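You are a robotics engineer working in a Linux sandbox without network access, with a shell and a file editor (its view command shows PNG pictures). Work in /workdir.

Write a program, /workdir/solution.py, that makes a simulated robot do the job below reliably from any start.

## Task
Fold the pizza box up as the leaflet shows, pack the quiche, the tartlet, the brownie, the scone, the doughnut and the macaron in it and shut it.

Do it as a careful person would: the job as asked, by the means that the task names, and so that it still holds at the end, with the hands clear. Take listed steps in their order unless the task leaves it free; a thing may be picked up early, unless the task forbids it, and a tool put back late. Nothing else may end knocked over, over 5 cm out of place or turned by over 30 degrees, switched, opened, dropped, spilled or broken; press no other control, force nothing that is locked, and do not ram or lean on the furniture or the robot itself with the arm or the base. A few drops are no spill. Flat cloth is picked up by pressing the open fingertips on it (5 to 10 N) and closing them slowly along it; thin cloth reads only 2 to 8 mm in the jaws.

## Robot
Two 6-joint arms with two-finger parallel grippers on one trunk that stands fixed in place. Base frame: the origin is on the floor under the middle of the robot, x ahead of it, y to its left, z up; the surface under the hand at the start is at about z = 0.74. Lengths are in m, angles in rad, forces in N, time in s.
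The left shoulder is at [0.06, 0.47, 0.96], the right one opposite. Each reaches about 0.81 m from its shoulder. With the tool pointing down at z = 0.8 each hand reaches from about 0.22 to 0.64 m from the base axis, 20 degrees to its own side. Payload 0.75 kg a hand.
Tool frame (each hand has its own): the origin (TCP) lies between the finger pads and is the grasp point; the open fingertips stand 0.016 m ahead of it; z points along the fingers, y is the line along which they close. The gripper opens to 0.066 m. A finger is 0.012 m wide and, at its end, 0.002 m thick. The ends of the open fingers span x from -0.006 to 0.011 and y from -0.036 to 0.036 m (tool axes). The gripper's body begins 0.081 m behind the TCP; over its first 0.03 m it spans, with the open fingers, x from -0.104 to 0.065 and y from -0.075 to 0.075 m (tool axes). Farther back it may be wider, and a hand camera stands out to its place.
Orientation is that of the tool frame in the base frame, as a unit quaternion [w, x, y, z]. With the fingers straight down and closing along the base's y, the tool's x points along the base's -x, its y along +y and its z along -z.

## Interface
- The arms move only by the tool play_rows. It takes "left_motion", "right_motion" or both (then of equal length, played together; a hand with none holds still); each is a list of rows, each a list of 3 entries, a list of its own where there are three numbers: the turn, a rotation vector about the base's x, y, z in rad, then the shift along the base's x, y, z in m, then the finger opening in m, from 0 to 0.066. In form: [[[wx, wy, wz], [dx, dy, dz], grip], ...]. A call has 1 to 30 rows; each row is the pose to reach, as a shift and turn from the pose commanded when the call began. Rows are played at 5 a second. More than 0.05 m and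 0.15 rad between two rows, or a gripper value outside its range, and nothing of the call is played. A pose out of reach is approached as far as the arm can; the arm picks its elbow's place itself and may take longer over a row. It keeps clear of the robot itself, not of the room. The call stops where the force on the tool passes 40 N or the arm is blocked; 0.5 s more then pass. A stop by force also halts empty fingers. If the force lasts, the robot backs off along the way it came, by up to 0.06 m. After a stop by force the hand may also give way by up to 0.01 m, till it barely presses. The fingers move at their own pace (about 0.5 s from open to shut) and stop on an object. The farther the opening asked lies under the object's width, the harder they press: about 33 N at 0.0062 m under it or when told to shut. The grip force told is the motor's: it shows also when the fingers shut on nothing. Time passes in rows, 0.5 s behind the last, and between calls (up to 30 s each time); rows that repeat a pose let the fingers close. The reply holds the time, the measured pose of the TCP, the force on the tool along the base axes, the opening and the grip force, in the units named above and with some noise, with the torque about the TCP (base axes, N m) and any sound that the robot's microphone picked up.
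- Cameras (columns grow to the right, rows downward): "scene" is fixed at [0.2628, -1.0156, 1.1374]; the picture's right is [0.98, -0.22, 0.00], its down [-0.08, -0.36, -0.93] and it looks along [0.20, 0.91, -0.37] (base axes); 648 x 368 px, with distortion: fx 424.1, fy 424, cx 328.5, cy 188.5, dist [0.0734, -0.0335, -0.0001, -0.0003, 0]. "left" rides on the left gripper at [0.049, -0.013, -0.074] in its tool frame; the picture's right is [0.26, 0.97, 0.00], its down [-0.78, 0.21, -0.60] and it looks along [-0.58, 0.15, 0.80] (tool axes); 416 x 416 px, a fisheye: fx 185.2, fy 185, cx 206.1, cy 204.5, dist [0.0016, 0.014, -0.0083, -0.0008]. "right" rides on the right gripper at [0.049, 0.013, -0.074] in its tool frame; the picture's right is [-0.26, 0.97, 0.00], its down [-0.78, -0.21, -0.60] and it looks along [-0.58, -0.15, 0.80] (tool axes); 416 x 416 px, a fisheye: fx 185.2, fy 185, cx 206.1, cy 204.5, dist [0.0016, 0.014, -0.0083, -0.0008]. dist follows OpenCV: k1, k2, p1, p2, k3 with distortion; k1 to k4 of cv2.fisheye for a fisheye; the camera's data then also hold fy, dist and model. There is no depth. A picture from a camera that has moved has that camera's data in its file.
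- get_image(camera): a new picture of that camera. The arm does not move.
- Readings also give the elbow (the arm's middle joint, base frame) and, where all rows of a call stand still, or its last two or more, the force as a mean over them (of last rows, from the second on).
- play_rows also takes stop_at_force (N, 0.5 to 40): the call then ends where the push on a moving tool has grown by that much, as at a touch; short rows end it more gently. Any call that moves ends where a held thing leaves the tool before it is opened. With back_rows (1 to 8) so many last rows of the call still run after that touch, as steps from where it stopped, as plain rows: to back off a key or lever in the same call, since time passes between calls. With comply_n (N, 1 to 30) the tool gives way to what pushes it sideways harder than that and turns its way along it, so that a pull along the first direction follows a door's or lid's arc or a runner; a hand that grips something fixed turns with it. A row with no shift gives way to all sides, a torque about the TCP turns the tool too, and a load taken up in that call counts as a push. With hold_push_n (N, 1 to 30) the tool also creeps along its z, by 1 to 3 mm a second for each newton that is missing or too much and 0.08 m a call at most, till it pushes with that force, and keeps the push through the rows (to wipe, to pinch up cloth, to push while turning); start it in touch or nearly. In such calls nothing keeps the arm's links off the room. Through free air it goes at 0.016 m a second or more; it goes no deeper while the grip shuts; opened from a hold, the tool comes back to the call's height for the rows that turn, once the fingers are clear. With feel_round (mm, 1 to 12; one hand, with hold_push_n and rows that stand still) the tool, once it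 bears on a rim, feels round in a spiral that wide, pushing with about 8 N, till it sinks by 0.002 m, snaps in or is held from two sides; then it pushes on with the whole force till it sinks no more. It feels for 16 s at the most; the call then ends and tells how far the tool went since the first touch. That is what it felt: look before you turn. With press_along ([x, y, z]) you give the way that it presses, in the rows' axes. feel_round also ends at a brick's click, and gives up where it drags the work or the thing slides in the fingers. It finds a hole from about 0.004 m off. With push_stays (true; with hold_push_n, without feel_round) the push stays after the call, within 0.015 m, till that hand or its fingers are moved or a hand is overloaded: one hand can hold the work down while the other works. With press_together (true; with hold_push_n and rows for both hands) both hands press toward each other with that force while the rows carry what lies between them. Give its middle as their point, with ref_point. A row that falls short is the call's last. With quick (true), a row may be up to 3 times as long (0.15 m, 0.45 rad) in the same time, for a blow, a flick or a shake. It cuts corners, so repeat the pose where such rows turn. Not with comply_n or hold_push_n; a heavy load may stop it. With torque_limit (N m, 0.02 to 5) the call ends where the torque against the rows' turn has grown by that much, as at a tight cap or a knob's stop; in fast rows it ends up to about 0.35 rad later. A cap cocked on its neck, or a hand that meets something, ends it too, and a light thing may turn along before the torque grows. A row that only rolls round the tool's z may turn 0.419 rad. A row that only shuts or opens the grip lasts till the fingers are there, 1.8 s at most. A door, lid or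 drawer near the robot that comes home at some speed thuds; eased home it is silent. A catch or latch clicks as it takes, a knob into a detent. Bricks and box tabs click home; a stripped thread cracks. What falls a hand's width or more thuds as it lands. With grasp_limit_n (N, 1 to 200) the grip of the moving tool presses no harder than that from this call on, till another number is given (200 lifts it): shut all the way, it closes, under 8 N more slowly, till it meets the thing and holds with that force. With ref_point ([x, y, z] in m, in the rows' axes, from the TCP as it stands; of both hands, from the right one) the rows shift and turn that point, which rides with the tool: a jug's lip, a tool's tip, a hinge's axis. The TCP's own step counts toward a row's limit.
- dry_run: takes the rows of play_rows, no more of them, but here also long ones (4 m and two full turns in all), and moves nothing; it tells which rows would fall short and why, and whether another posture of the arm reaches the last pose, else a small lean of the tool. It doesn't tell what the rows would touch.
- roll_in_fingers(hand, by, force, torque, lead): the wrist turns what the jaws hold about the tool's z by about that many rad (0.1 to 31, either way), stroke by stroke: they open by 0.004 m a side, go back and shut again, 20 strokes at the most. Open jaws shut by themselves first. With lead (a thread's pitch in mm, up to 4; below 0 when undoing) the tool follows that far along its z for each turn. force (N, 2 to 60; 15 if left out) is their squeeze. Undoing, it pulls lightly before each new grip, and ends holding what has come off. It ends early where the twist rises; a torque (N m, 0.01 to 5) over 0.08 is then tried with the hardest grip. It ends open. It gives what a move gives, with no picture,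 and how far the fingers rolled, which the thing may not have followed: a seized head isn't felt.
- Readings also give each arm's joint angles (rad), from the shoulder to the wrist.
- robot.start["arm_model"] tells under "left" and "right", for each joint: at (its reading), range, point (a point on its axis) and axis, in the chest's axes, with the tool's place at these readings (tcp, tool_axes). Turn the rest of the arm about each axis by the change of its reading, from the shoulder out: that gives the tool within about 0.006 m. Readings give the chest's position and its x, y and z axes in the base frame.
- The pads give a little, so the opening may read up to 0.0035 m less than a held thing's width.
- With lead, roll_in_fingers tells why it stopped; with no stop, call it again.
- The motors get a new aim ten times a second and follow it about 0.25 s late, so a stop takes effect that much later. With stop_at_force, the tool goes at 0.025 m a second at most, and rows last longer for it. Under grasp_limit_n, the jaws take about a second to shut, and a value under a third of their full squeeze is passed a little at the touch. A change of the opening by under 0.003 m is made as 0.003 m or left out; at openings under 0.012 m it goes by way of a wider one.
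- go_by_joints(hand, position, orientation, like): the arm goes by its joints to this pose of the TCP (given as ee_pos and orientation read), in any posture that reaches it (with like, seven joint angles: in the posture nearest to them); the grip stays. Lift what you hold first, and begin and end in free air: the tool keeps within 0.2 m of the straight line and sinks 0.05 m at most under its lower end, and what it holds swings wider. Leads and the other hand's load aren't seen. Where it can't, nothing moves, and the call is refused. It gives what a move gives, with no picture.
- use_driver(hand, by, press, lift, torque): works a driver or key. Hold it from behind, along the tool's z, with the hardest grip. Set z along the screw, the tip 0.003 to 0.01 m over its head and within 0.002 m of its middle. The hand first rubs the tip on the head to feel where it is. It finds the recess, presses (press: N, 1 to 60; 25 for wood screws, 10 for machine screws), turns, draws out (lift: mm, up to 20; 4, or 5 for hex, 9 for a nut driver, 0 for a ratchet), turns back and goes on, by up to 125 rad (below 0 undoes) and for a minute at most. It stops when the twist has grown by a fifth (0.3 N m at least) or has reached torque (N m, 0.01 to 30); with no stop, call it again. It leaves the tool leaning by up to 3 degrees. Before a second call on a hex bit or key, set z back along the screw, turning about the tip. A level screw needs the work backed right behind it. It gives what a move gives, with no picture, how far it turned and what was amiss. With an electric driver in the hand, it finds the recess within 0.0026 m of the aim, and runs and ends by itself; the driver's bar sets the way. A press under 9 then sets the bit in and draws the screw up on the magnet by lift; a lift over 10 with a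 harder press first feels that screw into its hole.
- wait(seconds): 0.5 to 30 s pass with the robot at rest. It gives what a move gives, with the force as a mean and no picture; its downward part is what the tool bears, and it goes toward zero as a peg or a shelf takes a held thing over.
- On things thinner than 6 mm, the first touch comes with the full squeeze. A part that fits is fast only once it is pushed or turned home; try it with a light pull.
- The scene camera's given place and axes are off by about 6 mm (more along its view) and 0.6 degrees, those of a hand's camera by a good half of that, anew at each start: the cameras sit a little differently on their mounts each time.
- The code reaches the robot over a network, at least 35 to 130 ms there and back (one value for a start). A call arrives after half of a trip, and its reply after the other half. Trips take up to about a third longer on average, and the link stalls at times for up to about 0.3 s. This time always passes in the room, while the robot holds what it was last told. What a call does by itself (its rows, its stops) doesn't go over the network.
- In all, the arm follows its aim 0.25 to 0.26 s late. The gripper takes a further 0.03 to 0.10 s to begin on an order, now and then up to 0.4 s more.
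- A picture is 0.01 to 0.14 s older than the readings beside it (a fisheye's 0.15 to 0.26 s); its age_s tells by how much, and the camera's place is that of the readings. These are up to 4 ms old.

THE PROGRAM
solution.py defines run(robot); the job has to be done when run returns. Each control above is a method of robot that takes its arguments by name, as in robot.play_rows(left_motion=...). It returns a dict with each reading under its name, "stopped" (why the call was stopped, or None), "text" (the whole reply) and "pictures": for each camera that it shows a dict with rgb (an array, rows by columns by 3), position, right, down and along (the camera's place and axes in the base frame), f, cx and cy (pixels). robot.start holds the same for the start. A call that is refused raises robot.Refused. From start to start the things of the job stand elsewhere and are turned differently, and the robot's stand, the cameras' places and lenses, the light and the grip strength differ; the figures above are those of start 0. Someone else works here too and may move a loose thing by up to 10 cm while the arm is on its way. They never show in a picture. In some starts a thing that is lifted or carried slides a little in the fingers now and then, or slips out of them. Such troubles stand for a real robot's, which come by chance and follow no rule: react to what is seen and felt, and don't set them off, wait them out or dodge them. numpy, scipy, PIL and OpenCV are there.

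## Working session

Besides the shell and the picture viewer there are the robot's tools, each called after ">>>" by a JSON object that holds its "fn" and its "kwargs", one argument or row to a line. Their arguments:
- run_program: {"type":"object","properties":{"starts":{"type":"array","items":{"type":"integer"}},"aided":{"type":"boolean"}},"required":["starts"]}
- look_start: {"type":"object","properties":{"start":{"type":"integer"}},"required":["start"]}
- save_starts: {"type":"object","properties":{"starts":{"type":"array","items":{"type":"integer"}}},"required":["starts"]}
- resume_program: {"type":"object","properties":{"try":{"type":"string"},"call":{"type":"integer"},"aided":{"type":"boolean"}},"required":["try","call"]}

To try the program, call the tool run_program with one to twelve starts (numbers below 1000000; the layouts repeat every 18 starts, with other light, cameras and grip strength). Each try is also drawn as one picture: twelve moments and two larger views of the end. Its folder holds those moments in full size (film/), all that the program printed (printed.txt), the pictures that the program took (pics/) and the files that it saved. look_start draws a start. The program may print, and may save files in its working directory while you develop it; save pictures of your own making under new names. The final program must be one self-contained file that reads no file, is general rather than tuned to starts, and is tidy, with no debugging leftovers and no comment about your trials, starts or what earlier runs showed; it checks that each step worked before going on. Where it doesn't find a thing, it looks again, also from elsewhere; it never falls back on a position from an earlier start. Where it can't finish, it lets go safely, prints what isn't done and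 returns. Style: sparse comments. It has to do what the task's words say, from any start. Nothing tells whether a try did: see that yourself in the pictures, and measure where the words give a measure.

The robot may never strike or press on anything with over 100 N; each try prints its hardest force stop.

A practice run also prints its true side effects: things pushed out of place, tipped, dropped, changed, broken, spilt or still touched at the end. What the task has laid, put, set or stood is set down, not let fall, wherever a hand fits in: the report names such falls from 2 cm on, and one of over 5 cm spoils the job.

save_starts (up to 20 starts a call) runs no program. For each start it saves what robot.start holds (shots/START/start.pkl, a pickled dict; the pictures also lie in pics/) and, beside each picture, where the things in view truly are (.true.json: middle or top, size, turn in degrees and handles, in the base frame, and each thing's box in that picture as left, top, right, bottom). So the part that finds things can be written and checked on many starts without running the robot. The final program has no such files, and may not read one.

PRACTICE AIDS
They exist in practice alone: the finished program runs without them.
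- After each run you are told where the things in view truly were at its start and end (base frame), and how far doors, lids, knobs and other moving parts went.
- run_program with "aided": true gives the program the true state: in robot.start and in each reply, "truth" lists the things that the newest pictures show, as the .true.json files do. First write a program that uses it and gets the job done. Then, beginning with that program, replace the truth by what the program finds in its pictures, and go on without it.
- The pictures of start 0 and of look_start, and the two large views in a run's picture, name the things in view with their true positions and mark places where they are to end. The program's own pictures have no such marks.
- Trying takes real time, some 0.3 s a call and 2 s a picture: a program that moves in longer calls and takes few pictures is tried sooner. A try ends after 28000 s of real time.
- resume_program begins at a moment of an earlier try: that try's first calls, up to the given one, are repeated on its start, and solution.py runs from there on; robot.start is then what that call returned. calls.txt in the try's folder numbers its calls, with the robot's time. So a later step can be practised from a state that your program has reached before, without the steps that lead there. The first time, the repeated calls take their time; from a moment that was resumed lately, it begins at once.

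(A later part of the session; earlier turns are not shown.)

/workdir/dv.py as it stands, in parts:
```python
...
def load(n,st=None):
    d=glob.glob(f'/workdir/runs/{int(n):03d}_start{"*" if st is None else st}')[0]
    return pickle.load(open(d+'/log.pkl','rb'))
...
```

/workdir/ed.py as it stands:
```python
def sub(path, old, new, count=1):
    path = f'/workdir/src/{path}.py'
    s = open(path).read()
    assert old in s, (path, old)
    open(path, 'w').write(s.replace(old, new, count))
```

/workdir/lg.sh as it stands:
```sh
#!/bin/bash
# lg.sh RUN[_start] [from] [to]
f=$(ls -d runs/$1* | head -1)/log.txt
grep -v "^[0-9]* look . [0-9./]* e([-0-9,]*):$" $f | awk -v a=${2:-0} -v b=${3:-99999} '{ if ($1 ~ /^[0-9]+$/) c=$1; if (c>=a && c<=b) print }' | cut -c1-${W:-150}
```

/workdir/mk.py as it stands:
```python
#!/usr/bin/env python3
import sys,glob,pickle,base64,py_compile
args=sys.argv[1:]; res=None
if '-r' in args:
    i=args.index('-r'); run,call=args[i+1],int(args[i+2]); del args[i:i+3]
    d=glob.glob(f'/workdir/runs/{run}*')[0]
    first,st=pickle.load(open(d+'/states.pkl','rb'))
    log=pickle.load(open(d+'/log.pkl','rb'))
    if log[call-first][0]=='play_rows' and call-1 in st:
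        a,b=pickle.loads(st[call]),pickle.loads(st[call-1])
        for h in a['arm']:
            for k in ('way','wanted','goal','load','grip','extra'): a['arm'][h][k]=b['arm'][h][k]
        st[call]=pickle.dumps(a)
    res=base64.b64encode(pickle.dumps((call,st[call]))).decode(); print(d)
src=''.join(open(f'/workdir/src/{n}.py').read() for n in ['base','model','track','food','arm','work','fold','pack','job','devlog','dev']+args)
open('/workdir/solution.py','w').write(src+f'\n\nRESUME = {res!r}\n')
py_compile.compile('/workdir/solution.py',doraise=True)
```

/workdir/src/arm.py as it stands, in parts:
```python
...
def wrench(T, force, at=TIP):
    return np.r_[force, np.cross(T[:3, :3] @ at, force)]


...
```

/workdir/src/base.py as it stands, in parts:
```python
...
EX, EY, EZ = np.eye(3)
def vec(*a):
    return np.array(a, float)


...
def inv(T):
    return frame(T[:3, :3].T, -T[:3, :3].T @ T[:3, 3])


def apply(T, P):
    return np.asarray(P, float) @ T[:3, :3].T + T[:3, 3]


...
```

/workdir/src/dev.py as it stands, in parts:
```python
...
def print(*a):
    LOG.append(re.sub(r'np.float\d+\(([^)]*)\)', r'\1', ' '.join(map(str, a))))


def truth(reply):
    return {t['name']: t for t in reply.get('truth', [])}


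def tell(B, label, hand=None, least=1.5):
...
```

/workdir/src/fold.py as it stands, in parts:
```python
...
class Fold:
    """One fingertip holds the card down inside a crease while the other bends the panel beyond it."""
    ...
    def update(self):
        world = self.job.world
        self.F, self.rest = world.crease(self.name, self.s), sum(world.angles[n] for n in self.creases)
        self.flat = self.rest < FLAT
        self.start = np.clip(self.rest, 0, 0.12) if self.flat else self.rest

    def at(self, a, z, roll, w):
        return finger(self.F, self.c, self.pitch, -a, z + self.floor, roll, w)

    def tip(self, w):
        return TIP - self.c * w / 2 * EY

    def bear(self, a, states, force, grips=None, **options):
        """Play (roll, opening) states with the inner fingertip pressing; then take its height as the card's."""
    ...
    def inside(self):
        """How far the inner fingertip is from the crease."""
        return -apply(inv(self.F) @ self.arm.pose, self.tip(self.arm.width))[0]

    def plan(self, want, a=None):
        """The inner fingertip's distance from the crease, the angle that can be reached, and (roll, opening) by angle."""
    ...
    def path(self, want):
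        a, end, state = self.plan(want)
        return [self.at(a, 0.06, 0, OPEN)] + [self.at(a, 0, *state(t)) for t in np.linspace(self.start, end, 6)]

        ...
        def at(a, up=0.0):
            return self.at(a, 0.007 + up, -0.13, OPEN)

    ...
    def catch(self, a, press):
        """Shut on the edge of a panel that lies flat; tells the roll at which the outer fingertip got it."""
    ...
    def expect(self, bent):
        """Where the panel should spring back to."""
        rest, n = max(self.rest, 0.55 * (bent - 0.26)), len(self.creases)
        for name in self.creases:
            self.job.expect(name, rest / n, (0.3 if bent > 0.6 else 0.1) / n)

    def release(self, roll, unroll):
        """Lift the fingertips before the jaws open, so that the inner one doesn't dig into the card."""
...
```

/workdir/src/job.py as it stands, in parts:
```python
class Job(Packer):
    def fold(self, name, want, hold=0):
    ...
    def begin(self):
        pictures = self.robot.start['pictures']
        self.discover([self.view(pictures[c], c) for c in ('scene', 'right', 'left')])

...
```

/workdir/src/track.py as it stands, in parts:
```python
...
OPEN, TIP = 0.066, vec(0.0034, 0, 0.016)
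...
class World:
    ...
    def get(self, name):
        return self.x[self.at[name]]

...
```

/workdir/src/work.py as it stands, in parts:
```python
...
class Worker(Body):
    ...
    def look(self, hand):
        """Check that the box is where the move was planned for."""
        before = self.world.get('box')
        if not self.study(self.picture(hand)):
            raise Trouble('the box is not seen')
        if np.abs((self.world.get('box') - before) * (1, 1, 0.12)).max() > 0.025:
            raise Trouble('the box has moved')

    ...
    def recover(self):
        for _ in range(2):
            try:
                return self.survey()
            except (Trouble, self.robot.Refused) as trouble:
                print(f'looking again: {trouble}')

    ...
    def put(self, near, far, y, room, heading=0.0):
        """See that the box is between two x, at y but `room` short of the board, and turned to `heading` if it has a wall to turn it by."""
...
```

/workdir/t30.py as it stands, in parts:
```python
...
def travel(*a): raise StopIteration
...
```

```bash
cd /workdir; for r in runs/077*; do echo "## $r"; grep -A2 "catch" $r/log.txt | grep -v "^--" | sed -E 's/ box\([^)]*\)//' | cut -c1-110 | head -24; done
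```

```text
## runs/077_start0
18 catch -0.045 floor -2.1 (w61) a10: r(-1,1,-0) w61 g7 F(-1,2,19)
19 bend 21 r0.26 (w59) a6: r(2,-2,-2) w44 g1 F(4,0,15)
22 look r 0.93/126 e(-0,-3,-1) [s-~2 lead 6]:
28 catch -0.045 floor -3.1 (w61) a5: r(-5,1,-1) w59 g7 F(-5,0,23)
29 bend 21 r0.25 (w54) a6: s-=21 r(-1,-1,0) w58 g9 F(-1,-3,25)
30 bend 52 r0.76 (w52) a-2: s-=47 r(-5,-2,-1) w46 g10 F(-4,-2,22)
94 catch -0.045 floor 0.4 (w61) a7: r(2,-6,-4) w58 g7 F(3,2,13)
95 bend 21 r0.27 (w56) a9: s+=3 r(-3,-4,-2) w53 g0 F(0,0,21)
96 bend 52 r0.76 (w54) a8: r(-7,0,-3) w37 g0 F(-4,-2,24)
107 catch -0.045 floor -0.5 (w61) a4: r(3,-5,-3) w54 g8 F(9,2,15)
108 bend 21 r0.20 (w53) a6: s+=18 r(-2,-4,-1) w53 g10 F(2,1,20)
109 bend 52 r0.72 (w51) a5: s+=45 r(-2,-2,-3) w47 g10 F(5,3,14)
126 catch -0.045 floor -0.9 (w61) a4: r(2,-6,-0) w51 g7 F(4,1,18)
127 bend 21 r0.17 (w53) a5: s+=40 r(-3,-5,-1) w48 g10 F(1,-0,22)
128 bend 52 r0.69 (w51) a3: s+=70 r(-3,-3,-4) w40 g8 F(5,4,15)
255 catch -0.045 floor 0.0 (w61) a2: r(-4,2,-2) w55 g12 F(2,6,16)
256 bend 21 r0.29 (w56) a2: top=11 inner=10 r(-5,-0,-1) w54 g10 F(1,3,18)
257 bend 52 r0.83 (w56) a-3: top=5 inner=47 r(-4,1,-0) w45 g7 F(2,7,21)
## runs/077_start14
16 catch -0.045 floor -2.0 (w61) a1: r(-8,-4,-2) w57 g7 F(-6,-3,24)
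17 bend 21 r0.30 (w51) a3: s-=23 r(-1,-2,1) w56 g13 F(-3,-3,25)
18 bend 52 r0.84 (w50) a-2: s-=50 r(-3,-2,1) w46 g7 F(-4,-2,23)
96 catch -0.045 floor 0.3 (w61) a8: r(2,-1,-1) w57 g7 F(7,4,16)
97 bend 21 r0.27 (w57) a8: s+=21 r(-0,-0,-1) w56 g9 F(5,3,18)
98 bend 52 r0.76 (w54) a5: s+=14 r(-4,3,-3) w36 g0 F(1,4,21)
109 catch -0.045 floor -1.1 (w61) a9: r(0,-2,-3) w57 g9 F(6,3,16)
110 bend 21 r0.16 (w58) a10: s+=28 r(-1,-1,0) w56 g10 F(3,-0,20)
111 bend 52 r0.63 (w55) a7: s+=59 r(0,-1,-0) w50 g6 F(6,4,15)
252 catch -0.045 floor -0.8 (w61) a3: r(-2,1,-2) w57 g5 F(5,8,15)
253 bend 21 r0.29 (w58) a3: top=12 inner=11 r(-2,-0,-0) w56 g10 F(3,4,18)
254 bend 52 r0.83 (w57) a-2: top=36 inner=16 r(-1,3,2) w51 g9 F(5,7,21)
## runs/077_start2
26 catch -0.045 floor -0.8 (w61) a8: r(-2,-0,-0) w59 g5 F(-2,1,24)
27 bend 21 r0.27 (w57) a4: r(4,-2,-2) w40 g1 F(5,0,16)
30 look r 0.94/141 e(5,0,-1) [s-~1 lead 7]:
38 catch -0.045 floor -0.8 (w61) a7: r(-5,1,-0) w63 g4 F(-4,1,24)
39 bend 21 r0.25 (w56) a4: r(4,1,-2) w41 g1 F(5,2,18)
42 look r 0.95/161 e(3,0,-0) [s-~2 lead 11]:
50 catch -0.045 floor -0.9 (w61) a8: r(-2,-2,-1) w60 g6 F(-1,2,21)
51 bend 21 r0.24 (w57) a6: r(1,-3,-0) w50 g0 F(0,-2,25)
52 bend 52 r0.72 (w54) a3: r(0,-3,-5) w39 g0 F(0,1,15)
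70 catch -0.045 floor -0.3 (w61) a7: r(-3,-0,-0) w58 g4 F(-2,-1,25)
71 bend 21 r0.24 (w56) a4: r(4,-1,-2) w41 g0 F(4,0,17)
74 look r 0.95/160 e(3,-1,-1) [s-~2 lead 5]:
80 catch -0.045 floor -1.0 (w61) a7: r(-2,-2,-1) w57 g5 F(-2,-0,25)
81 bend 21 r0.23 (w56) a5: r(5,-1,-1) w42 g1 F(5,1,18)
84 look r 0.95/162 e(2,0,-1) [s-~2 lead 7]:
101 catch -0.045 floor 0.3 (w61) a10: r(-1,-0,-0) w61 g4 F(-1,-1,24)
102 bend 21 r0.23 (w59) a7: r(4,-2,-2) w43 g1 F(4,2,18)
105 look r 0.94/159 e(1,-0,-1) [s-~2 lead 12]:
111 catch -0.045 floor -0.6 (w61) a8: r(-2,0,-1) w58 g4 F(-2,1,24)
112 bend 21 r0.23 (w57) a8: s-=18 r(0,0,0) w57 g10 F(-2,-2,27)
113 bend 52 r0.72 (w54) a4: s-=2 r(3,-1,-5) w37 g0 F(4,3,14)
132 catch -0.045 floor -0.7 (w61) a8: r(-3,-0,-1) w59 g4 F(-2,-1,23)
133 bend 21 r0.21 (w56) a8: s-=20 r(-0,0,0) w58 g11 F(-1,-0,23)
134 bend 52 r0.70 (w54) a-0: s-=45 r(-5,0,-1) w47 g11 F(-3,-0,21)
## runs/077_start5
17 catch -0.045 floor -1.9 (w61) a5: r(-6,-2,-2) w59 g7 F(-5,-1,25)
18 bend 21 r0.28 (w54) a2: r(5,-2,-2) w38 g1 F(5,2,18)
21 look r 0.95/159 e(3,-7,-1) [s-~1 lead 8]:
29 catch -0.045 floor -1.8 (w61) a4: r(-6,0,-2) w59 g7 F(-5,-1,23)
30 bend 21 r0.26 (w53) a2: r(4,-1,-2) w39 g0 F(4,1,18)
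33 look r 0.96/172 e(3,-6,-0) [s-~2 lead 5]:
39 catch -0.045 floor -1.5 (w61) a5: s-=2 r(-5,0,-2) w58 g6 F(-4,0,22)
40 bend 21 r0.24 (w54) a5: s-=21 r(-1,-1,-0) w57 g10 F(-2,-2,24)
41 bend 52 r0.76 (w52) a1: s-=52 r(-3,-1,1) w50 g6 F(-4,-3,26)
94 catch -0.045 floor 0.1 (w61) a5: r(4,-2,1) w56 g13 F(5,3,17)
95 bend 21 r0.28 (w54) a5: s+=2 r(-7,-1,-2) w38 g0 F(-1,-0,20)
98 look r 0.93/103 e(0,-9,1) [s+~2 lead 3]:
107 catch -0.045 floor -0.2 (w61) a7: r(2,-4,-3) w57 g13 F(6,2,13)
108 bend 21 r0.24 (w56) a8: s+=21 r(-1,-3,-0) w56 g10 F(4,1,18)
  stop right in row 6 (right hand): the held thing left the tool;
125 catch -0.045 floor -0.8 (w61) a6: r(1,-3,0) w53 g7 F(4,1,16)
126 bend 21 r0.17 (w55) a6: s+=32 r(-2,-2,-0) w52 g10 F(3,2,18)
127 bend 52 r0.67 (w52) a4: s+=60 r(-2,-3,-2) w43 g6 F(7,3,14)
268 catch -0.045 floor -0.7 (w61) a2: r(-2,2,-0) w56 g13 F(3,6,17)
269 bend 21 r0.30 (w56) a2: top=12 inner=11 r(-2,-1,-0) w55 g10 F(2,3,17)
270 bend 52 r0.84 (w56) a-1: top=21 inner=34 r(-2,1,1) w50 g9 F(2,3,23)
```

```bash
cd /workdir; for r in runs/079*; do echo "## $r"; grep -A2 "catch" $r/log.txt | grep -v "^--" | sed -E 's/ box\([^)]*\)//' | cut -c1-110 | head -9; done
```

```text
## runs/079_start0
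17 catch -0.045 floor -0.1 a9: r(-4,3,-0) w65 g7 F(1,6,16)
18 bend 21 r0.26 (w64) a5: top=10 inner=10 r(-5,1,-2) w56 g6 F(3,4,13)
19 bend 52 r0.75 (w62) a2: top=1 inner=-0 r(-4,2,-4) w46 g0 F(2,6,19)
30 catch -0.045 floor -1.6 a14: r(-2,-1,-0) w63 g7 F(-1,-2,22)
31 bend 21 r0.24 (w63) a11: r(4,-2,-3) w48 g1 F(4,1,18)
34 look r 0.94/126 e(-3,-3,-1) [s-~2 lead 9]:
44 catch -0.045 floor 0.1 a12: r(4,-5,-1) w63 g4 F(7,2,18)
45 bend 21 r0.25 (w61) a11: r(-7,-5,-3) w45 g0 F(-3,-1,22)
48 look r 0.93/100 e(-8,-4,-1) [s+~2 lead 4]:
## runs/079_start2
35 catch -0.045 floor -1.0 a11: r(-2,1,0) w64 g7 F(2,3,17)
36 bend 21 r0.26 (w65) a11: top=12 inner=11 r(-3,-1,-0) w63 g11 F(1,4,17)
37 bend 52 r0.73 (w63) a6: top=3 inner=-1 r(-0,-2,-3) w43 g0 F(4,2,20)
47 catch -0.045 floor -0.1 a14: r(-2,-3,0) w63 g6 F(-3,-1,28)
48 bend 21 r0.24 (w63) a11: r(4,-3,-2) w48 g0 F(4,-0,20)
51 look r 0.95/160 e(1,-1,-1) [s-~2 lead 9]:
69 catch -0.045 floor -0.3 a15: r(2,-2,0) w64 g6 F(4,1,20)
70 bend 21 r0.23 (w64) a14: r(-6,-2,-2) w48 g0 F(-2,-0,22)
73 look r 0.89/123 e(-1,1,-0) [s+~1 lead 5]:
## runs/079_start5
27 catch -0.045 floor -0.9 a10: r(-3,3,-0) w65 g6 F(2,6,16)
28 bend 21 r0.26 (w64) a11: top=12 inner=11 r(-2,-2,-0) w63 g9 F(1,2,17)
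29 bend 52 r0.74 (w62) a3: top=35 inner=14 r(-1,4,1) w53 g6 F(3,9,20)
51 catch -0.045 floor -0.9 a10: r(-3,0,0) w58 g4 F(-1,-1,23)
52 bend 21 r0.25 (w59) a5: r(2,-1,-2) w44 g1 F(4,2,17)
55 look r 0.96/175 e(0,-7,-1) [s-~1 lead 10] [top~8 !] [inner~8 !]:
62 catch -0.045 floor -1.3 a11: r(4,-5,0) w60 g7 F(8,5,18)
63 bend 21 r0.25 (w60) a11: r(-7,-3,-2) w45 g0 F(-2,-1,22)
66 look r 0.90/120 e(-1,-9,-0) [s+~0 lead 8] [top~7 !] [inner~7 !]:
```

```bash
cd /workdir; python3 - <<'EOF'
import sys
sys.path.insert(0,'/workdir')
from ed import sub
sub('fold', '''    def bear(self, a, states, force, grips=None, **options):
        """Play (roll, opening) states with the inner fingertip pressing; then take its height as the card's."""''',
'''    def bear(self, a, states, force, grips=None, drag=0.0, **options):
        """Play (roll, opening) states with the inner fingertip pressing; then take its height as the card's."""''')
sub('fold', '''        loads = [wrench(T, -f * EZ, self.tip(w)) for T, f, w in''', '''        loads = [wrench(T, -f * EZ - drag * self.F[:3, 0], self.tip(w)) for T, f, w in''')
EOF
cat ed.py
cat > src/x2.py <<'EOF'


def job(robot):
    B = begin(robot, Job)
    for variant in range(4):
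        f = Fold(B, 'side+', 'right', -1, 0.0, 0.06 - 0.03 * (variant % 2))
        B.travel('right', f.at(0.01, 0.035, 0, OPEN), OPEN)
        B.look('right')
        f.update()
        roll = f.catch(OPEN - f.length, 27)
        a, end, state = f.plan(2.5, f.inside())
        below = roll - state(f.start)[0]
        limit, drag = [(16, 12), (20, 12), (20, 18), (14, 8)][variant]
        print('variant', limit, drag)
        for k, t in enumerate((0, 0, 0.05, 0.1, 0.2, 0.25)):
            r, x = state(f.start + t)
            f.bear(a, [(r + below, x)] * 2, 27, [0.047] * 2, drag, grasp_limit_n=limit if k else 6)
            T = B.arm['right'].pose
            tips = [apply(inv(f.F) @ T, f.tip(k * B.arm['right'].width)) for k in (1, -1)]
            tr = truth(B.robot.log[-1][2])
            tell(B, f'  t{t} r{r + below:.3f} w{B.arm["right"].width * 1e3:.1f} in({tips[0][0] * 1e3:.1f},{tips[0][2] * 1e3:.1f}) out({tips[1][0] * 1e3:.1f},{tips[1][2] * 1e3:.1f}) s={tr.get("pizza box left side", {}).get("now")} x={tr["pizza box"]["centre"][0]}', 'right')
            if B.arm['right'].width < 0.045:
                break
        f.release(0, False)
EOF
./mk.py x2 -r 079_start2 64
```

```text
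def sub(path, old, new, count=1):
    path = f'/workdir/src/{path}.py'
    s = open(path).read()
    assert old in s, (path, old)
    open(path, 'w').write(s.replace(old, new, count))
/workdir/runs/079_start2
```

>>> {"fn": "resume_program", "kwargs": {
  "try": "079_start2",
  "call": 64,
  "aided": true
}}

```text
start 2: the program ran to its end; ended at 217 s after 70 calls; force stops 0; side effects: none; picture: runs/081_start2/film.png
truly, at the start (base frame, m): pizza box middle [0.435, -0.269, 0.741], turned 176.0 degrees; quiche middle [0.49, 0.216, 0.759], turned -126.0 degrees; pizza box inside top [0.434, -0.27, 0.743], turned 176.0 degrees; tartlet middle [0.442, 0.15, 0.759], turned -126.0 degrees; brownie middle [0.557, 0.168, 0.76], turned -126.0 degrees; scone middle [0.509, 0.101, 0.763], turned -126.0 degrees; doughnut middle [0.623, 0.119, 0.761], turned -126.0 degrees; macaron middle [0.575, 0.053, 0.761], turned -126.0 degrees; pizza box right front ear middle [0.322, -0.133, 0.741], turned to -0.0 degrees (shut 90.0, open 0.0); pizza box front wall middle [0.443, -0.142, 0.741], turned to -0.0 degrees (shut 90.0, open 0.0); pizza box wall top middle [0.445, -0.114, 0.741], turned to -0.0 degrees (shut 90.0, open 0.0); pastry board middle [0.533, 0.134, 0.745], turned -126.0 degrees; pizza box inner wall middle [0.447, -0.086, 0.741], turned to 0.0 degrees (shut 90.0, open 0.0); pizza box right side middle [0.313, -0.26, 0.741], turned to 0.0 degrees (shut 90.0, open 0.0); pizza box left front ear middle [0.564, -0.15, 0.741], turned to -0.0 degrees (shut 90.0, open 0.0); pizza box right back ear middle [0.305, -0.386, 0.741], turned to 0.0 degrees (shut 90.0, open 0.0)
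truly, at the end (base frame, m): pizza box middle [0.36, -0.223, 0.741], turned -180.0 degrees; quiche middle [0.49, 0.216, 0.759], turned -126.0 degrees; pizza box inside top [0.36, -0.225, 0.743], turned -180.0 degrees; tartlet middle [0.442, 0.15, 0.759], turned -126.0 degrees; brownie middle [0.557, 0.168, 0.76], turned -126.0 degrees; scone middle [0.509, 0.101, 0.763], turned -126.0 degrees; doughnut middle [0.623, 0.119, 0.761], turned -126.0 degrees; macaron middle [0.575, 0.053, 0.761], turned -126.0 degrees; pizza box left side middle [0.482, -0.223, 0.742], turned to 1.1 degrees (shut 90.0, open 0.0); pizza box left front ear middle [0.481, -0.096, 0.742], turned to 0.7 degrees (shut 90.0, open 0.0); pizza box front wall middle [0.36, -0.097, 0.742], turned to 0.3 degrees (shut 90.0, open 0.0); pizza box wall top middle [0.36, -0.068, 0.742], turned to 3.6 degrees (shut 90.0, open 0.0); pizza box inner wall middle [0.36, -0.04, 0.744], turned to -0.9 degrees (shut 90.0, open 0.0); pizza box left back ear middle [0.482, -0.349, 0.742], turned to 0.4 degrees (shut 90.0, open 0.0); pizza box back wall middle [0.36, -0.35, 0.741], turned to -0.0 degrees (shut 90.0, open 0.0); pizza box right side middle [0.238, -0.224, 0.742], turned to 0.2 degrees (shut 90.0, open 0.0)
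truly, parts that move: pizza box right front ear turns from 90 (shut) to 0 (open) degrees: -0 at the start, -0 to 0.3 on the way, 0.3 at the end; pizza box front wall turns from 90 (shut) to 0 (open) degrees: -0 at the start, -0 to 0.4 on the way, 0.3 at the end; pizza box wall top turns from 90 (shut) to 0 (open) degrees: -0 at the start, -0 to 3.6 on the way, 3.6 at the end; pizza box inner wall turns from 90 (shut) to 0 (open) degrees: 0 at the start, -1.2 to 0 on the way, -0.9 at the end; pizza box right side turns from 90 (shut) to 0 (open) degrees: 0 at the start, 0 to 0.2 on the way, 0.2 at the end; pizza box left front ear turns from 90 (shut) to 0 (open) degrees: -0 at the start, -0 to 0.8 on the way, 0.7 at the end; pizza box right back ear turns from 90 (shut) to 0 (open) degrees: 0 at the start, 0 to 0 on the way, 0 at the end; pizza box left side turns from 90 (shut) to 0 (open) degrees: 0.3 at the start, 0 to 13 on the way, 1.1 at the end
134 calls, cpu 3
variant 16 12
variant 20 12
variant 20 18
variant 14 8
```

```bash
cd /workdir; W=170 ./lg.sh 081 | head -60
```

```text
travel cost right 2.7 1 1
67 look r 0.89/77 e(2,2,-0): top=3 box(400,-226,741,-1,t0)
70 skim a16: r(4,-3,-0) w66 g1 F(6,2,2)
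72 catch -0.045 floor 0.1 a15: r(2,-3,0) w64 g7 F(3,1,16)
variant 16 12
73   t0 r-0.045 w63.6 in(-13.6,2.6) out(49.9,0.0) s=0.1 x=0.399: r(1,-4,1) w64 g5 F(3,-6,26)
74   t0 r-0.045 w61.5 in(-12.5,2.3) out(49.0,-0.1) s=0.1 x=0.398: r(1,-4,-0) w62 g15 F(8,-2,24)
75   t0.05 r-0.006 w61.0 in(-16.1,1.4) out(44.9,0.5) s=2.4 x=0.395: s+=2 box(395,-226,741,-1,t0) r(-3,-3,-1) w61 g14 F(10,2,20)
76   t0.1 r0.032 w61.0 in(-16.4,1.4) out(44.5,2.7) s=5.0 x=0.395: s+=5 r(-3,-3,-0) w61 g14 F(10,1,21)
77   t0.2 r0.110 w60.8 in(-16.4,1.3) out(44.1,7.1) s=10.3 x=0.395: s+=10 r(-3,-3,-1) w61 g13 F(10,1,20)
78   t0.25 r0.148 w60.6 in(-16.7,1.4) out(43.3,9.5) s=13.0 x=0.395: s+=13 r(-4,-3,-1) w61 g13 F(11,1,21)
84 look r 0.84/73 e(4,2,-0): s+=0
88 skim a16: r(4,-4,-1) w66 g0 F(6,3,2)
90 catch -0.045 floor -0.8 a13: r(3,-3,0) w62 g4 F(4,1,16)
variant 20 12
91   t0 r-0.045 w61.3 in(-13.2,1.6) out(48.0,-0.8) s=-0.0 x=0.393: r(-1,-4,1) w61 g4 F(5,-4,25)
92   t0 r-0.045 w55.3 in(-9.4,1.6) out(45.8,-0.8) s=0.2 x=0.391: box(391,-225,741,-1,t0) r(-0,-4,0) w55 g14 F(8,-2,24)
93   t0.05 r-0.005 w50.4 in(-11.3,0.6) out(39.1,-0.3) s=2.5 x=0.385: s+=2 box(385,-224,741,-1,t0) r(-5,-2,-1) w50 g6 F(10,1,18)
94   t0.1 r0.034 w50.4 in(-11.3,0.7) out(39.1,1.4) s=4.4 x=0.385: s+=4 r(-4,-2,-1) w50 g7 F(9,1,20)
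95   t0.2 r0.114 w50.3 in(-12.2,0.7) out(37.8,5.6) s=9.2 x=0.384: s+=9 r(-5,-3,-1) w50 g7 F(9,1,20)
96   t0.25 r0.154 w50.1 in(-12.3,0.7) out(37.4,7.4) s=11.5 x=0.384: s+=12 r(-5,-2,-1) w50 g6 F(10,2,18)
103 look r 0.89/73 e(5,1,0): s+=1 box(381,-224,741,-1,t0)
107 skim a16: r(5,-3,-0) w66 g0 F(6,3,1)
109 catch -0.045 floor -0.9 a15: r(2,-2,-0) w63 g6 F(3,2,17)
variant 20 18
110   t0 r-0.045 w62.9 in(-14.8,2.0) out(48.0,-0.9) s=0.5 x=0.381: r(-1,-4,1) w63 g5 F(6,-6,25)
111   t0 r-0.045 w56.0 in(-11.5,2.0) out(44.4,-0.7) s=0.1 x=0.379: r(-1,-4,0) w56 g17 F(11,-5,30)
112   t0.05 r-0.007 w51.9 in(-17.1,0.6) out(34.7,-1.0) s=1.5 x=0.369: box(369,-224,742,0,t0) r(-9,-0,-2) w52 g12 F(10,-0,24)
113   t0.1 r0.032 w51.9 in(-17.4,0.8) out(34.5,1.1) s=3.7 x=0.369: s+=4 r(-9,0,-1) w52 g11 F(10,-1,24)
114   t0.2 r0.109 w51.8 in(-17.5,1.0) out(34.1,5.1) s=8.3 x=0.369: s+=8 r(-9,0,-1) w52 g12 F(11,1,24)
115   t0.25 r0.148 w51.7 in(-17.9,0.9) out(33.5,7.1) s=10.8 x=0.369: s+=11 r(-9,0,-2) w52 g11 F(11,1,24)
120 look r 0.69/93 e(7,3,0): s+=1 box(366,-224,742,0,t0)
124 skim a16: r(4,-2,-0) w66 g0 F(6,3,1)
126 catch -0.045 floor -0.9 a11: r(3,-3,-0) w59 g6 F(7,4,14)
variant 14 8
127   t0 r-0.045 w54.0 in(-5.8,2.1) out(48.1,-0.1) s=0.9 x=0.365: r(2,-3,2) w54 g5 F(4,-4,24)
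128   t0 r-0.045 w51.2 in(-3.6,1.9) out(47.6,-0.2) s=0.9 x=0.365: r(3,-3,0) w51 g9 F(2,-2,25)
129   t0.05 r-0.004 w51.1 in(-6.7,0.9) out(44.4,0.5) s=3.2 x=0.363: s+=3 box(363,-223,741,0,t0) r(-1,-2,-1) w51 g9 F(9,1,18)
130   t0.1 r0.037 w51.0 in(-7.0,1.0) out(44.0,2.6) s=5.7 x=0.363: s+=6 r(-1,-2,-0) w51 g9 F(8,2,20)
131   t0.2 r0.119 w51.0 in(-7.1,1.0) out(43.6,6.7) s=10.5 x=0.363: s+=10 r(-1,-2,-1) w51 g8 F(8,2,20)
132   t0.25 r0.160 w50.8 in(-8.0,1.3) out(42.2,8.9) s=12.8 x=0.362: s+=13 r(-2,-2,-1) w51 g8 F(9,2,19)
```

```bash
cd /workdir; python3 - <<'EOF'
import sys
sys.path.insert(0,'/workdir')
from ed import sub
sub('fold', '''            angles = np.linspace(last, min(end, last + 0.55), 7)[1:] if last > 0.3 else np.linspace(last, 0.36, 15)[1:]
            states, last = [(r + below, x) for r, x in map(state, angles)], angles[-1]
            nip = 0.002 if angles[0] - states[0][0] > 0.95 else 0.016 if self.flat else 0.008
            self.expect(last)
            grips = [max(self.narrowest, min(x - nip, max(arm.grip, arm.width - 0.002))) for _, x in states]
            self.bear(a, states, press, grips, grasp_limit_n=20 if last > 1.6 else 12 if self.flat else 9)
''', '''            if self.flat and last == self.start:
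                angles, squeeze = last + vec(0.03, 0.06, 0.07, 0.07), 6
            elif self.flat and last < 0.5:
                angles, squeeze = np.r_[last, np.linspace(last, last + 0.28, 9)], 17
            else:
                angles, squeeze = np.linspace(last, min(end, last + 0.55), 7)[1:], 12 if self.flat else 9
            states, last = [(r + below, x) for r, x in map(state, angles)], angles[-1]
            nip = 0.002 if angles[0] - states[0][0] > 0.95 else 0.016 if self.flat else 0.008
            self.expect(last)
            grips = [max(self.narrowest, min(x - nip, max(arm.grip, arm.width - 0.002))) for _, x in states]
            self.bear(a, states, press, grips, 10 * (self.flat and last < 1.2), grasp_limit_n=20 if last > 1.6 else squeeze)
''')
EOF
cat > src/x1.py <<'EOF'


def job(robot):
    B = begin(robot, Job)
    B.begin()

    def side(name):
        B.put(*((0.385, 0.42) if name == 'side-' else (0.37, 0.41)), -0.21, 0.23)
        B.fold(name, 1.1)
    for f in (B.lift_top, partial(side, 'side-'), partial(side, 'side+')):
        try:
            tell(B, '== next')
            f()
        except Trouble as t:
            print(t)
            B.recover()
EOF
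./mk.py x1
```

```text
(no output)
```

>>> {"fn": "run_program", "kwargs": {
  "starts": [0,2,5],
  "aided": true
}}

```text
start 0: the program ran to its end; ended at 105 s after 54 calls; force stops 0; side effects: none; picture: runs/082_start0/film.png
truly, at the start (base frame, m): pizza box middle [0.435, -0.171, 0.741], turned 179.0 degrees; quiche middle [0.557, 0.168, 0.759], turned -24.0 degrees; pizza box inside top [0.435, -0.173, 0.743], turned 179.0 degrees; tartlet middle [0.632, 0.135, 0.759], turned -24.0 degrees; brownie middle [0.59, 0.243, 0.76], turned -24.0 degrees; scone middle [0.665, 0.21, 0.763], turned -24.0 degrees; doughnut middle [0.622, 0.318, 0.761], turned -24.0 degrees; macaron middle [0.697, 0.286, 0.761], turned -24.0 degrees; pizza box right front ear middle [0.316, -0.042, 0.741], turned to -0.0 degrees (shut 90.0, open 0.0); pizza box right side middle [0.313, -0.169, 0.741], turned to 0.0 degrees (shut 90.0, open 0.0); pizza box front wall middle [0.437, -0.045, 0.741], turned to -0.0 degrees (shut 90.0, open 0.0); pizza box wall top middle [0.438, -0.016, 0.741], turned to -0.0 degrees (shut 90.0, open 0.0); pizza box inner wall middle [0.438, 0.012, 0.741], turned to 0.0 degrees (shut 90.0, open 0.0); pastry board middle [0.627, 0.227, 0.745], turned -24.0 degrees; pizza box right back ear middle [0.311, -0.295, 0.741], turned to 0.0 degrees (shut 90.0, open 0.0); pizza box left front ear middle [0.559, -0.046, 0.741], turned to -0.0 degrees (shut 90.0, open 0.0)
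truly, at the end (base frame, m): pizza box middle [0.416, -0.216, 0.741], turned -179.0 degrees; quiche middle [0.557, 0.168, 0.759], turned -24.0 degrees; pizza box inside top [0.416, -0.218, 0.743], turned -179.0 degrees; tartlet middle [0.632, 0.135, 0.759], turned -24.0 degrees; brownie middle [0.59, 0.243, 0.76], turned -24.0 degrees; scone middle [0.665, 0.21, 0.763], turned -24.0 degrees; doughnut middle [0.622, 0.318, 0.761], turned -24.0 degrees; macaron middle [0.697, 0.286, 0.761], turned -24.0 degrees; pizza box left side middle [0.538, -0.215, 0.745], turned to 7.8 degrees (shut 90.0, open 0.0); pizza box left front ear middle [0.536, -0.088, 0.745], turned to -0.0 degrees (shut 90.0, open 0.0); pizza box front wall middle [0.415, -0.089, 0.742], turned to 0.5 degrees (shut 90.0, open 0.0); pizza box wall top middle [0.415, -0.061, 0.742], turned to -0.5 degrees (shut 90.0, open 0.0); pizza box inner wall middle [0.415, -0.034, 0.748], turned to 14.9 degrees (shut 90.0, open 0.0); pizza box left back ear middle [0.539, -0.341, 0.745], turned to 0.2 degrees (shut 90.0, open 0.0); pizza box back wall middle [0.417, -0.343, 0.741], turned to 0.0 degrees (shut 90.0, open 0.0); pizza box right side middle [0.295, -0.217, 0.746], turned to 10.2 degrees (shut 90.0, open 0.0)
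truly, parts that move: pizza box right front ear turns from 90 (shut) to 0 (open) degrees: -0 at the start, -0 to -0 on the way, 0 at the end; pizza box right side turns from 90 (shut) to 0 (open) degrees: 0 at the start, 0 to 20.6 on the way, 10.2 at the end; pizza box front wall turns from 90 (shut) to 0 (open) degrees: -0 at the start, -0.2 to 0.5 on the way, 0.5 at the end; pizza box wall top turns from 90 (shut) to 0 (open) degrees: -0 at the start, -0.5 to 14.4 on the way, -0.5 at the end; pizza box inner wall turns from 90 (shut) to 0 (open) degrees: 0 at the start, -0.2 to 39.3 on the way, 14.9 at the end; pizza box right back ear turns from 90 (shut) to 0 (open) degrees: 0 at the start, 0 to 0.1 on the way, 0.1 at the end; pizza box left front ear turns from 90 (shut) to 0 (open) degrees: -0 at the start, -0 to -0 on the way, -0 at the end; pizza box back wall turns from 90 (shut) to 0 (open) degrees: -0 at the start, -0 to 0.1 on the way, 0 at the end
54 calls, cpu 9

start 2: the program ran to its end; ended at 127 s after 71 calls; force stops 0; side effects: none; picture: runs/082_start2/film.png
truly, at the start (base frame, m): pizza box middle [0.435, -0.269, 0.741], turned 176.0 degrees; quiche middle [0.49, 0.216, 0.759], turned -126.0 degrees; pizza box inside top [0.434, -0.27, 0.743], turned 176.0 degrees; tartlet middle [0.442, 0.15, 0.759], turned -126.0 degrees; brownie middle [0.557, 0.168, 0.76], turned -126.0 degrees; scone middle [0.509, 0.101, 0.763], turned -126.0 degrees; doughnut middle [0.623, 0.119, 0.761], turned -126.0 degrees; macaron middle [0.575, 0.053, 0.761], turned -126.0 degrees; pizza box right front ear middle [0.322, -0.133, 0.741], turned to -0.0 degrees (shut 90.0, open 0.0); pizza box front wall middle [0.443, -0.142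, 0.741], turned to -0.0 degrees (shut 90.0, open 0.0); pizza box wall top middle [0.445, -0.114, 0.741], turned to -0.0 degrees (shut 90.0, open 0.0); pastry board middle [0.533, 0.134, 0.745], turned -126.0 degrees; pizza box inner wall middle [0.447, -0.086, 0.741], turned to 0.0 degrees (shut 90.0, open 0.0); pizza box right side middle [0.313, -0.26, 0.741], turned to 0.0 degrees (shut 90.0, open 0.0); pizza box left front ear middle [0.564, -0.15, 0.741], turned to -0.0 degrees (shut 90.0, open 0.0); pizza box right back ear middle [0.305, -0.386, 0.741], turned to 0.0 degrees (shut 90.0, open 0.0)
truly, at the end (base frame, m): pizza box middle [0.4, -0.229, 0.741], turned 179.0 degrees; quiche middle [0.49, 0.216, 0.759], turned -126.0 degrees; pizza box inside top [0.4, -0.231, 0.743], turned 179.0 degrees; tartlet middle [0.442, 0.15, 0.759], turned -126.0 degrees; brownie middle [0.557, 0.168, 0.76], turned -126.0 degrees; scone middle [0.509, 0.101, 0.763], turned -126.0 degrees; doughnut middle [0.623, 0.119, 0.761], turned -126.0 degrees; macaron middle [0.575, 0.053, 0.761], turned -126.0 degrees; pizza box left side middle [0.522, -0.231, 0.747], turned to 11.6 degrees (shut 90.0, open 0.0); pizza box left front ear middle [0.523, -0.103, 0.747], turned to 0.1 degrees (shut 90.0, open 0.0); pizza box front wall middle [0.402, -0.103, 0.742], turned to 0.1 degrees (shut 90.0, open 0.0); pizza box wall top middle [0.402, -0.074, 0.742], turned to 0.6 degrees (shut 90.0, open 0.0); pizza box inner wall middle [0.403, -0.046, 0.743], turned to 2.2 degrees (shut 90.0, open 0.0); pizza box left back ear middle [0.52, -0.357, 0.747], turned to 0.2 degrees (shut 90.0, open 0.0); pizza box back wall middle [0.399, -0.356, 0.741], turned to -0.0 degrees (shut 90.0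, open 0.0); pizza box right side middle [0.279, -0.228, 0.743], turned to 3.3 degrees (shut 90.0, open 0.0)
truly, parts that move: pizza box right front ear turns from 90 (shut) to 0 (open) degrees: -0 at the start, -0 to 0.1 on the way, 0.1 at the end; pizza box front wall turns from 90 (shut) to 0 (open) degrees: -0 at the start, -0.2 to 0.1 on the way, 0.1 at the end; pizza box wall top turns from 90 (shut) to 0 (open) degrees: -0 at the start, -0 to 10.7 on the way, 0.6 at the end; pizza box inner wall turns from 90 (shut) to 0 (open) degrees: 0 at the start, 0 to 10.8 on the way, 2.2 at the end; pizza box right side turns from 90 (shut) to 0 (open) degrees: 0 at the start, 0 to 19 on the way, 3.3 at the end; pizza box left front ear turns from 90 (shut) to 0 (open) degrees: -0 at the start, -0 to 0.1 on the way, 0.1 at the end; pizza box right back ear turns from 90 (shut) to 0 (open) degrees: 0 at the start, 0 to 0.3 on the way, 0.3 at the end; pizza box back wall turns from 90 (shut) to 0 (open) degrees: -0 at the start, -0 to 0.1 on the way, -0 at the end
71 calls, cpu 10

start 5: the program ran to its end; ended at 126 s after 76 calls; force stops 0; side effects: none; picture: runs/082_start5/film.png
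truly, at the start (base frame, m): pizza box middle [0.439, -0.247, 0.741], turned -169.0 degrees; quiche middle [0.44, 0.303, 0.759], turned -122.0 degrees; pizza box inside top [0.44, -0.249, 0.743], turned -169.0 degrees; tartlet middle [0.397, 0.233, 0.759], turned -122.0 degrees; brownie middle [0.51, 0.26, 0.76], turned -122.0 degrees; scone middle [0.467, 0.19, 0.763], turned -122.0 degrees; doughnut middle [0.58, 0.217, 0.761], turned -122.0 degrees; macaron middle [0.537, 0.147, 0.761], turned -122.0 degrees; pizza box right front ear middle [0.295, -0.146, 0.741], turned to -0.0 degrees (shut 90.0, open 0.0); pizza box wall top middle [0.409, -0.095, 0.741], turned to -0.0 degrees (shut 90.0, open 0.0); pizza box inner wall middle [0.404, -0.067, 0.741], turned to 0.0 degrees (shut 90.0, open 0.0); pizza box front wall middle [0.415, -0.123, 0.741], turned to -0.0 degrees (shut 90.0, open 0.0); pastry board middle [0.489, 0.225, 0.745], turned -122.0 degrees; pizza box right side middle [0.32, -0.271, 0.741], turned to 0.0 degrees (shut 90.0, open 0.0); pizza box left front ear middle [0.534, -0.098, 0.741], turned to -0.0 degrees (shut 90.0, open 0.0); pizza box left side middle [0.559, -0.223, 0.741], turned to 0.0 degrees (shut 90.0, open 0.0)
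truly, at the end (base frame, m): pizza box middle [0.409, -0.213, 0.742], turned -167.0 degrees; quiche middle [0.44, 0.303, 0.759], turned -122.0 degrees; pizza box inside top [0.409, -0.215, 0.743], turned -167.0 degrees; tartlet middle [0.397, 0.233, 0.759], turned -122.0 degrees; brownie middle [0.51, 0.26, 0.76], turned -122.0 degrees; scone middle [0.467, 0.19, 0.763], turned -122.0 degrees; doughnut middle [0.58, 0.217, 0.761], turned -122.0 degrees; macaron middle [0.537, 0.147, 0.761], turned -122.0 degrees; pizza box left front ear middle [0.499, -0.062, 0.744], turned to 0.2 degrees (shut 90.0, open 0.0); pizza box left side middle [0.527, -0.186, 0.744], turned to 6.1 degrees (shut 90.0, open 0.0); pizza box front wall middle [0.381, -0.09, 0.742], turned to 0.3 degrees (shut 90.0, open 0.0); pizza box wall top middle [0.374, -0.062, 0.742], turned to 0.7 degrees (shut 90.0, open 0.0); pizza box inner wall middle [0.368, -0.035, 0.742], turned to -0.1 degrees (shut 90.0, open 0.0); pizza box left back ear middle [0.555, -0.309, 0.744], turned to 0.3 degrees (shut 90.0, open 0.0); pizza box right front ear middle [0.262, -0.116, 0.742], turned to 0.3 degrees (shut 90.0, open 0.0); pizza box right side middle [0.29, -0.24, 0.742], turned to 1.0 degrees (shut 90.0, open 0.0)
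truly, parts that move: pizza box right front ear turns from 90 (shut) to 0 (open) degrees: -0 at the start, -0 to 0.3 on the way, 0.3 at the end; pizza box wall top turns from 90 (shut) to 0 (open) degrees: -0 at the start, -0 to 4.7 on the way, 0.7 at the end; pizza box inner wall turns from 90 (shut) to 0 (open) degrees: 0 at the start, -0.1 to 5.2 on the way, -0.1 at the end; pizza box front wall turns from 90 (shut) to 0 (open) degrees: -0 at the start, -0.1 to 0.3 on the way, 0.3 at the end; pizza box right side turns from 90 (shut) to 0 (open) degrees: 0 at the start, 0 to 16.5 on the way, 1 at the end; pizza box left front ear turns from 90 (shut) to 0 (open) degrees: -0 at the start, -0 to 0.2 on the way, 0.2 at the end; pizza box left side turns from 90 (shut) to 0 (open) degrees: 0 at the start, 0 to 19.3 on the way, 6.1 at the end; pizza box back wall turns from 90 (shut) to 0 (open) degrees: -0 at the start, -0 to 0.1 on the way, -0 at the end
76 calls, cpu 11
  touch 3
  touch 3
```

```bash
cd /workdir; for r in 0 2 5; do echo "## $r"; W=140 ./lg.sh 082_start$r | grep "catch\|bend\|stop\|skim"; done
```

```text
## 0
15 skim a10: r(-4,5,-1) w66 g0 F(2,6,1)
17 catch -0.045 floor -1.0 a11: r(-2,1,-0) w65 g6 F(2,5,17)
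18 bend 4 r0.02 (w66) a12: top=3 inner=2 r(-3,-2,-0) w65 g6 F(1,10,21)
19 bend 20 r0.25 (w66) a9: top=9 inner=10 box(411,-210,742,1,t0) r(-3,-4,-2) w54 g10 F(1,8,18)
20 bend 36 r0.48 (w65) a9: top=14 inner=17 r(-5,-3,-4) w51 g8 F(2,9,18)
21 bend 54 r0.76 (w63) a11: top=10 inner=39 box(413,-215,742,2,t0) r(-2,-4,-3) w49 g7 F(0,5,24)
30 skim a16: box(417,-217,742,1,t0) r(-1,-2,-2) w66 g0 F(-2,-1,2)
32 catch -0.045 floor -1.6 a16: r(-1,-0,-0) w64 g5 F(-4,-0,23)
33 bend 4 r0.01 (w65) a16: s-=4 r(1,-1,0) w64 g5 F(-10,-3,25)
34 bend 20 r0.23 (w64) a17: s-=21 r(2,-2,-1) w63 g14 F(-10,-3,21)
35 bend 36 r0.44 (w63) a11: s-=10 box(420,-217,741,1,t0) r(3,-2,-4) w45 g0 F(-6,-0,15)
46 skim a14: r(7,-5,2) w66 g2 F(7,2,3)
48 catch -0.045 floor 2.3 a9: r(6,-5,-0) w60 g6 F(9,3,15)
49 bend 4 r0.01 (w58) a10: s+=3 r(-1,-2,0) w59 g6 F(10,1,20)
50 bend 20 r0.25 (w57) a13: s+=19 box(417,-216,741,0,t0) r(-4,-2,-2) w58 g15 F(10,2,20)
51 bend 36 r0.50 (w56) a13: s+=8 r(-11,-2,-5) w39 g0 F(0,-2,24)
## 2
26 skim a12: box(402,-232,742,-1,t0) r(-4,4,-1) w66 g1 F(3,6,2)
28 catch -0.045 floor -1.2 a9: r(-3,3,0) w63 g5 F(2,6,17)
29 bend 4 r0.02 (w63) a11: top=2 r(-2,-3,-0) w63 g5 F(1,10,20)
30 bend 20 r0.26 (w63) a13: top=11 inner=11 r(-2,-4,-0) w62 g13 F(2,10,21)
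31 bend 36 r0.50 (w63) a10: top=1 inner=2 box(402,-239,742,-1,t0) r(-3,-7,-4) w48 g0 F(-0,7,20)
47 skim a6: r(-14,-0,-4) w66 g0 F(-13,-2,8)
49 catch -0.045 floor -0.4 a12: box(409,-227,741,-1,t0) r(-2,1,0) w58 g4 F(-3,-1,26)
50 bend 4 r0.01 (w61) a12: s-=4 r(2,1,-1) w58 g4 F(-9,-1,23)
51 bend 20 r0.24 (w60) a12: s-=19 r(2,1,-1) w57 g14 F(-7,-1,22)
52 bend 36 r0.47 (w59) a9: s-=3 box(410,-230,741,-1,t0) r(5,-3,-4) w41 g0 F(-5,-1,17)
63 skim a16: r(2,-4,-1) w66 g0 F(7,2,2)
65 catch -0.045 floor -1.4 a17: r(1,-4,-0) w65 g6 F(4,2,19)
66 bend 4 r0.01 (w66) a19: s+=4 box(407,-230,741,-1,t0) r(-3,-4,-0) w65 g5 F(9,1,22)
67 bend 20 r0.22 (w65) a20: s+=19 r(-4,-4,0) w63 g13 F(10,2,22)
68 bend 36 r0.43 (w64) a18: s+=12 box(401,-230,741,-1,t0) r(-7,-4,-3) w49 g0 F(8,1,19)
## 5
25 skim a10: box(406,-214,741,13,t0) r(-2,6,0) w66 g0 F(2,6,1)
27 catch -0.045 floor 0.1 a11: r(-1,2,0) w65 g6 F(4,7,14)
28 bend 4 r0.02 (w65) a15: top=2 inner=2 box(406,-219,741,13,t0) r(-2,-4,-1) w65 g6 F(-2,8,19)
29 bend 20 r0.25 (w65) a9: top=5 inner=5 box(407,-225,742,13,t0) r(-2,-5,-2) w51 g2 F(0,2,18)
46 skim a5: r(-15,0,-1) w66 g0 F(-16,-7,22)
48 catch -0.045 floor -0.5 a11: box(414,-215,741,13,t0) r(-3,2,-0) w58 g5 F(-3,1,24)
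49 bend 4 r0.01 (w60) a11: s-=4 r(2,1,0) w58 g4 F(-6,-1,19)
50 bend 20 r0.24 (w60) a4: s-=16 r(-1,-2,-1) w48 g12 F(-7,-2,18)
51 bend 36 r0.48 (w58) a8: s-=1 box(418,-216,741,13,t0) r(4,-4,-4) w43 g0 F(-5,-3,14)
68 skim a16: r(3,-4,-1) w66 g0 F(6,4,1)
70 catch -0.045 floor -1.2 a16: r(1,-2,-0) w64 g4 F(4,2,17)
71 bend 4 r0.01 (w65) a16: s+=4 r(-1,-2,-0) w64 g7 F(9,3,21)
72 bend 20 r0.23 (w64) a17: s+=19 r(-2,-1,-0) w63 g15 F(10,3,22)
73 bend 36 r0.44 (w62) a15: s+=6 box(409,-213,741,13,t0) r(-6,-1,-3) w47 g0 F(6,2,22)
```

```bash
cd /workdir; cat > t37.py <<'EOF'
import sys, pickle, glob, numpy as np
def go(run, a, b):
    d = glob.glob(f'runs/{run}*')[0]
    log = pickle.load(open(d + '/log.pkl', 'rb'))
    first = pickle.load(open(d + '/states.pkl', 'rb'))[0]
    last = None
    out = []
    for i, (name, kw, r, _) in enumerate(log):
        if not a <= i + first <= b: continue
        t = {k['name']: k for k in r.get('truth', [])}
        v = [t.get('pizza box ' + n, {}).get('now') for n in ('front wall', 'wall top', 'inner wall', 'left side', 'right side', 'left front ear', 'right front ear')]
        if v[1] is None: continue
        if last is None or any(x is not None and y is not None and abs(x - y) > 2 for x, y in zip(v[:3], last[:3])):
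            out.append(f'{i + first}: ' + '/'.join('-' if x is None else f'{x:.0f}' for x in v[:3]) + ' s' + ','.join('-' if x is None else f'{x:.0f}' for x in v[3:]))
            last = v
    print(run, ' | '.join(out))
for k in sys.argv[1:]:
    run, a, b = k.split(':')
    go(run, int(a), int(b))
EOF
python3 t37.py 077_start0:250:345 077_start2:390:480 077_start5:265:350 077_start14:250:330
```

```text
077_start0 250: 0/-0/0 s80,80,90,88 | 256: -0/11/10 s80,80,90,88 | 257: -0/5/47 s80,80,90,88 | 259: -0/1/22 s80,80,90,88 | 292: 1/3/25 s80,-,-,88 | 293: 8/6/30 s-,-,90,88 | 294: 17/8/34 s-,-,90,88 | 295: 32/8/34 s-,-,90,88 | 296: 49/8/34 s80,-,-,88 | 297: 65/8/34 s80,-,-,88 | 298: 77/8/34 s80,-,-,88 | 299: 92/8/34 s80,-,-,98 | 300: 93/11/39 s80,-,-,108 | 301: 94/15/47 s79,-,-,120 | 302: 95/25/53 s-,79,-,126 | 303: 96/27/57 s-,78,-,130 | 304: 96/30/54 s-,78,-,129 | 305: 96/34/51 s-,78,-,129 | 306: 55/16/29 s78,-,-,88 | 337: 64/16/28 s-,80,-,88 | 338: 73/16/28 s-,80,-,88 | 339: 81/17/29 s-,80,-,88 | 340: 88/18/31 s-,80,-,89 | 341: 89/23/38 s-,80,-,91 | 342: 91/25/42 s-,80,-,94 | 343: 91/27/49 s-,80,-,96 | 344: 91/28/60 s-,80,-,96 | 345: 91/28/65 s-,80,-,96
077_start2 390: 0/-0/0 s79,77,90,89 | 392: -0/11/10 s79,76,90,89 | 393: -0/12/39 s79,76,90,89 | 394: -0/8/44 s79,76,90,89 | 395: -0/3/18 s79,76,90,89 | 430: 1/5/20 s-,-,90,89 | 431: 7/8/26 s-,-,90,89 | 432: 15/12/32 s-,-,90,89 | 433: 29/12/34 s-,-,90,89 | 434: 47/12/32 s-,-,90,89 | 435: 63/12/32 s-,-,90,89 | 436: 73/12/32 s78,-,-,89 | 437: 90/11/31 s78,-,-,91 | 438: 93/12/33 s78,-,-,101 | 439: 94/16/40 s78,-,-,105 | 440: 94/20/53 s-,76,-,106 | 441: 94/22/56 s-,76,-,108 | 443: 52/9/29 s78,-,-,89 | 473: 62/9/29 s78,-,-,89 | 474: 72/9/29 s78,-,-,89 | 475: 79/10/30 s78,-,-,89 | 476: 88/10/30 s78,-,-,89 | 477: 89/12/36 s78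,-,-,90 | 478: 91/14/40 s78,-,-,93 | 479: 91/16/50 s-,77,-,94 | 480: 91/18/56 s-,78,-,94
077_start5 265: 0/-0/0 s77,81,89,88 | 269: -0/12/11 s77,81,89,87 | 270: -0/21/34 s77,81,89,87 | 271: -0/17/38 s77,81,89,87 | 272: -0/6/15 s77,81,89,87 | 306: 6/12/22 s-,-,88,87 | 307: 15/15/26 s-,-,88,87 | 308: 28/16/27 s-,-,88,87 | 309: 45/17/27 s-,-,88,87 | 310: 60/17/27 s-,-,88,87 | 311: 73/17/27 s77,-,-,87 | 312: 88/16/27 s77,-,-,89 | 313: 91/18/29 s77,-,-,97 | 314: 92/23/35 s-,81,-,105 | 315: 93/27/45 s-,81,-,106 | 316: 92/23/60 s-,81,-,106 | 317: 92/23/66 s-,81,-,106 | 318: 92/25/78 s-,83,-,102 | 319: 52/11/42 s77,-,-,88 | 350: 62/11/42 s77,-,-,87
077_start14 250: 0/-0/0 s81,80,89,87 | 253: -0/12/11 s81,80,89,87 | 254: -0/36/16 s81,80,89,87 | 255: -0/36/19 s81,80,89,87 | 256: 0/15/4 s81,80,89,87 | 291: 8/22/8 s81,80,88,87 | 292: 16/28/11 s81,80,88,87 | 293: 30/28/11 s81,80,88,87 | 294: 43/31/12 s81,80,88,87 | 295: 56/31/12 s81,80,88,87 | 296: 70/31/12 s81,80,88,87 | 297: 92/28/10 s81,80,102,100 | 298: 94/33/12 s81,80,114,111 | 299: 96/43/14 s78,79,125,131 | 300: 96/57/14 s77,78,126,134 | 303: 54/30/6 s77,77,89,87
```

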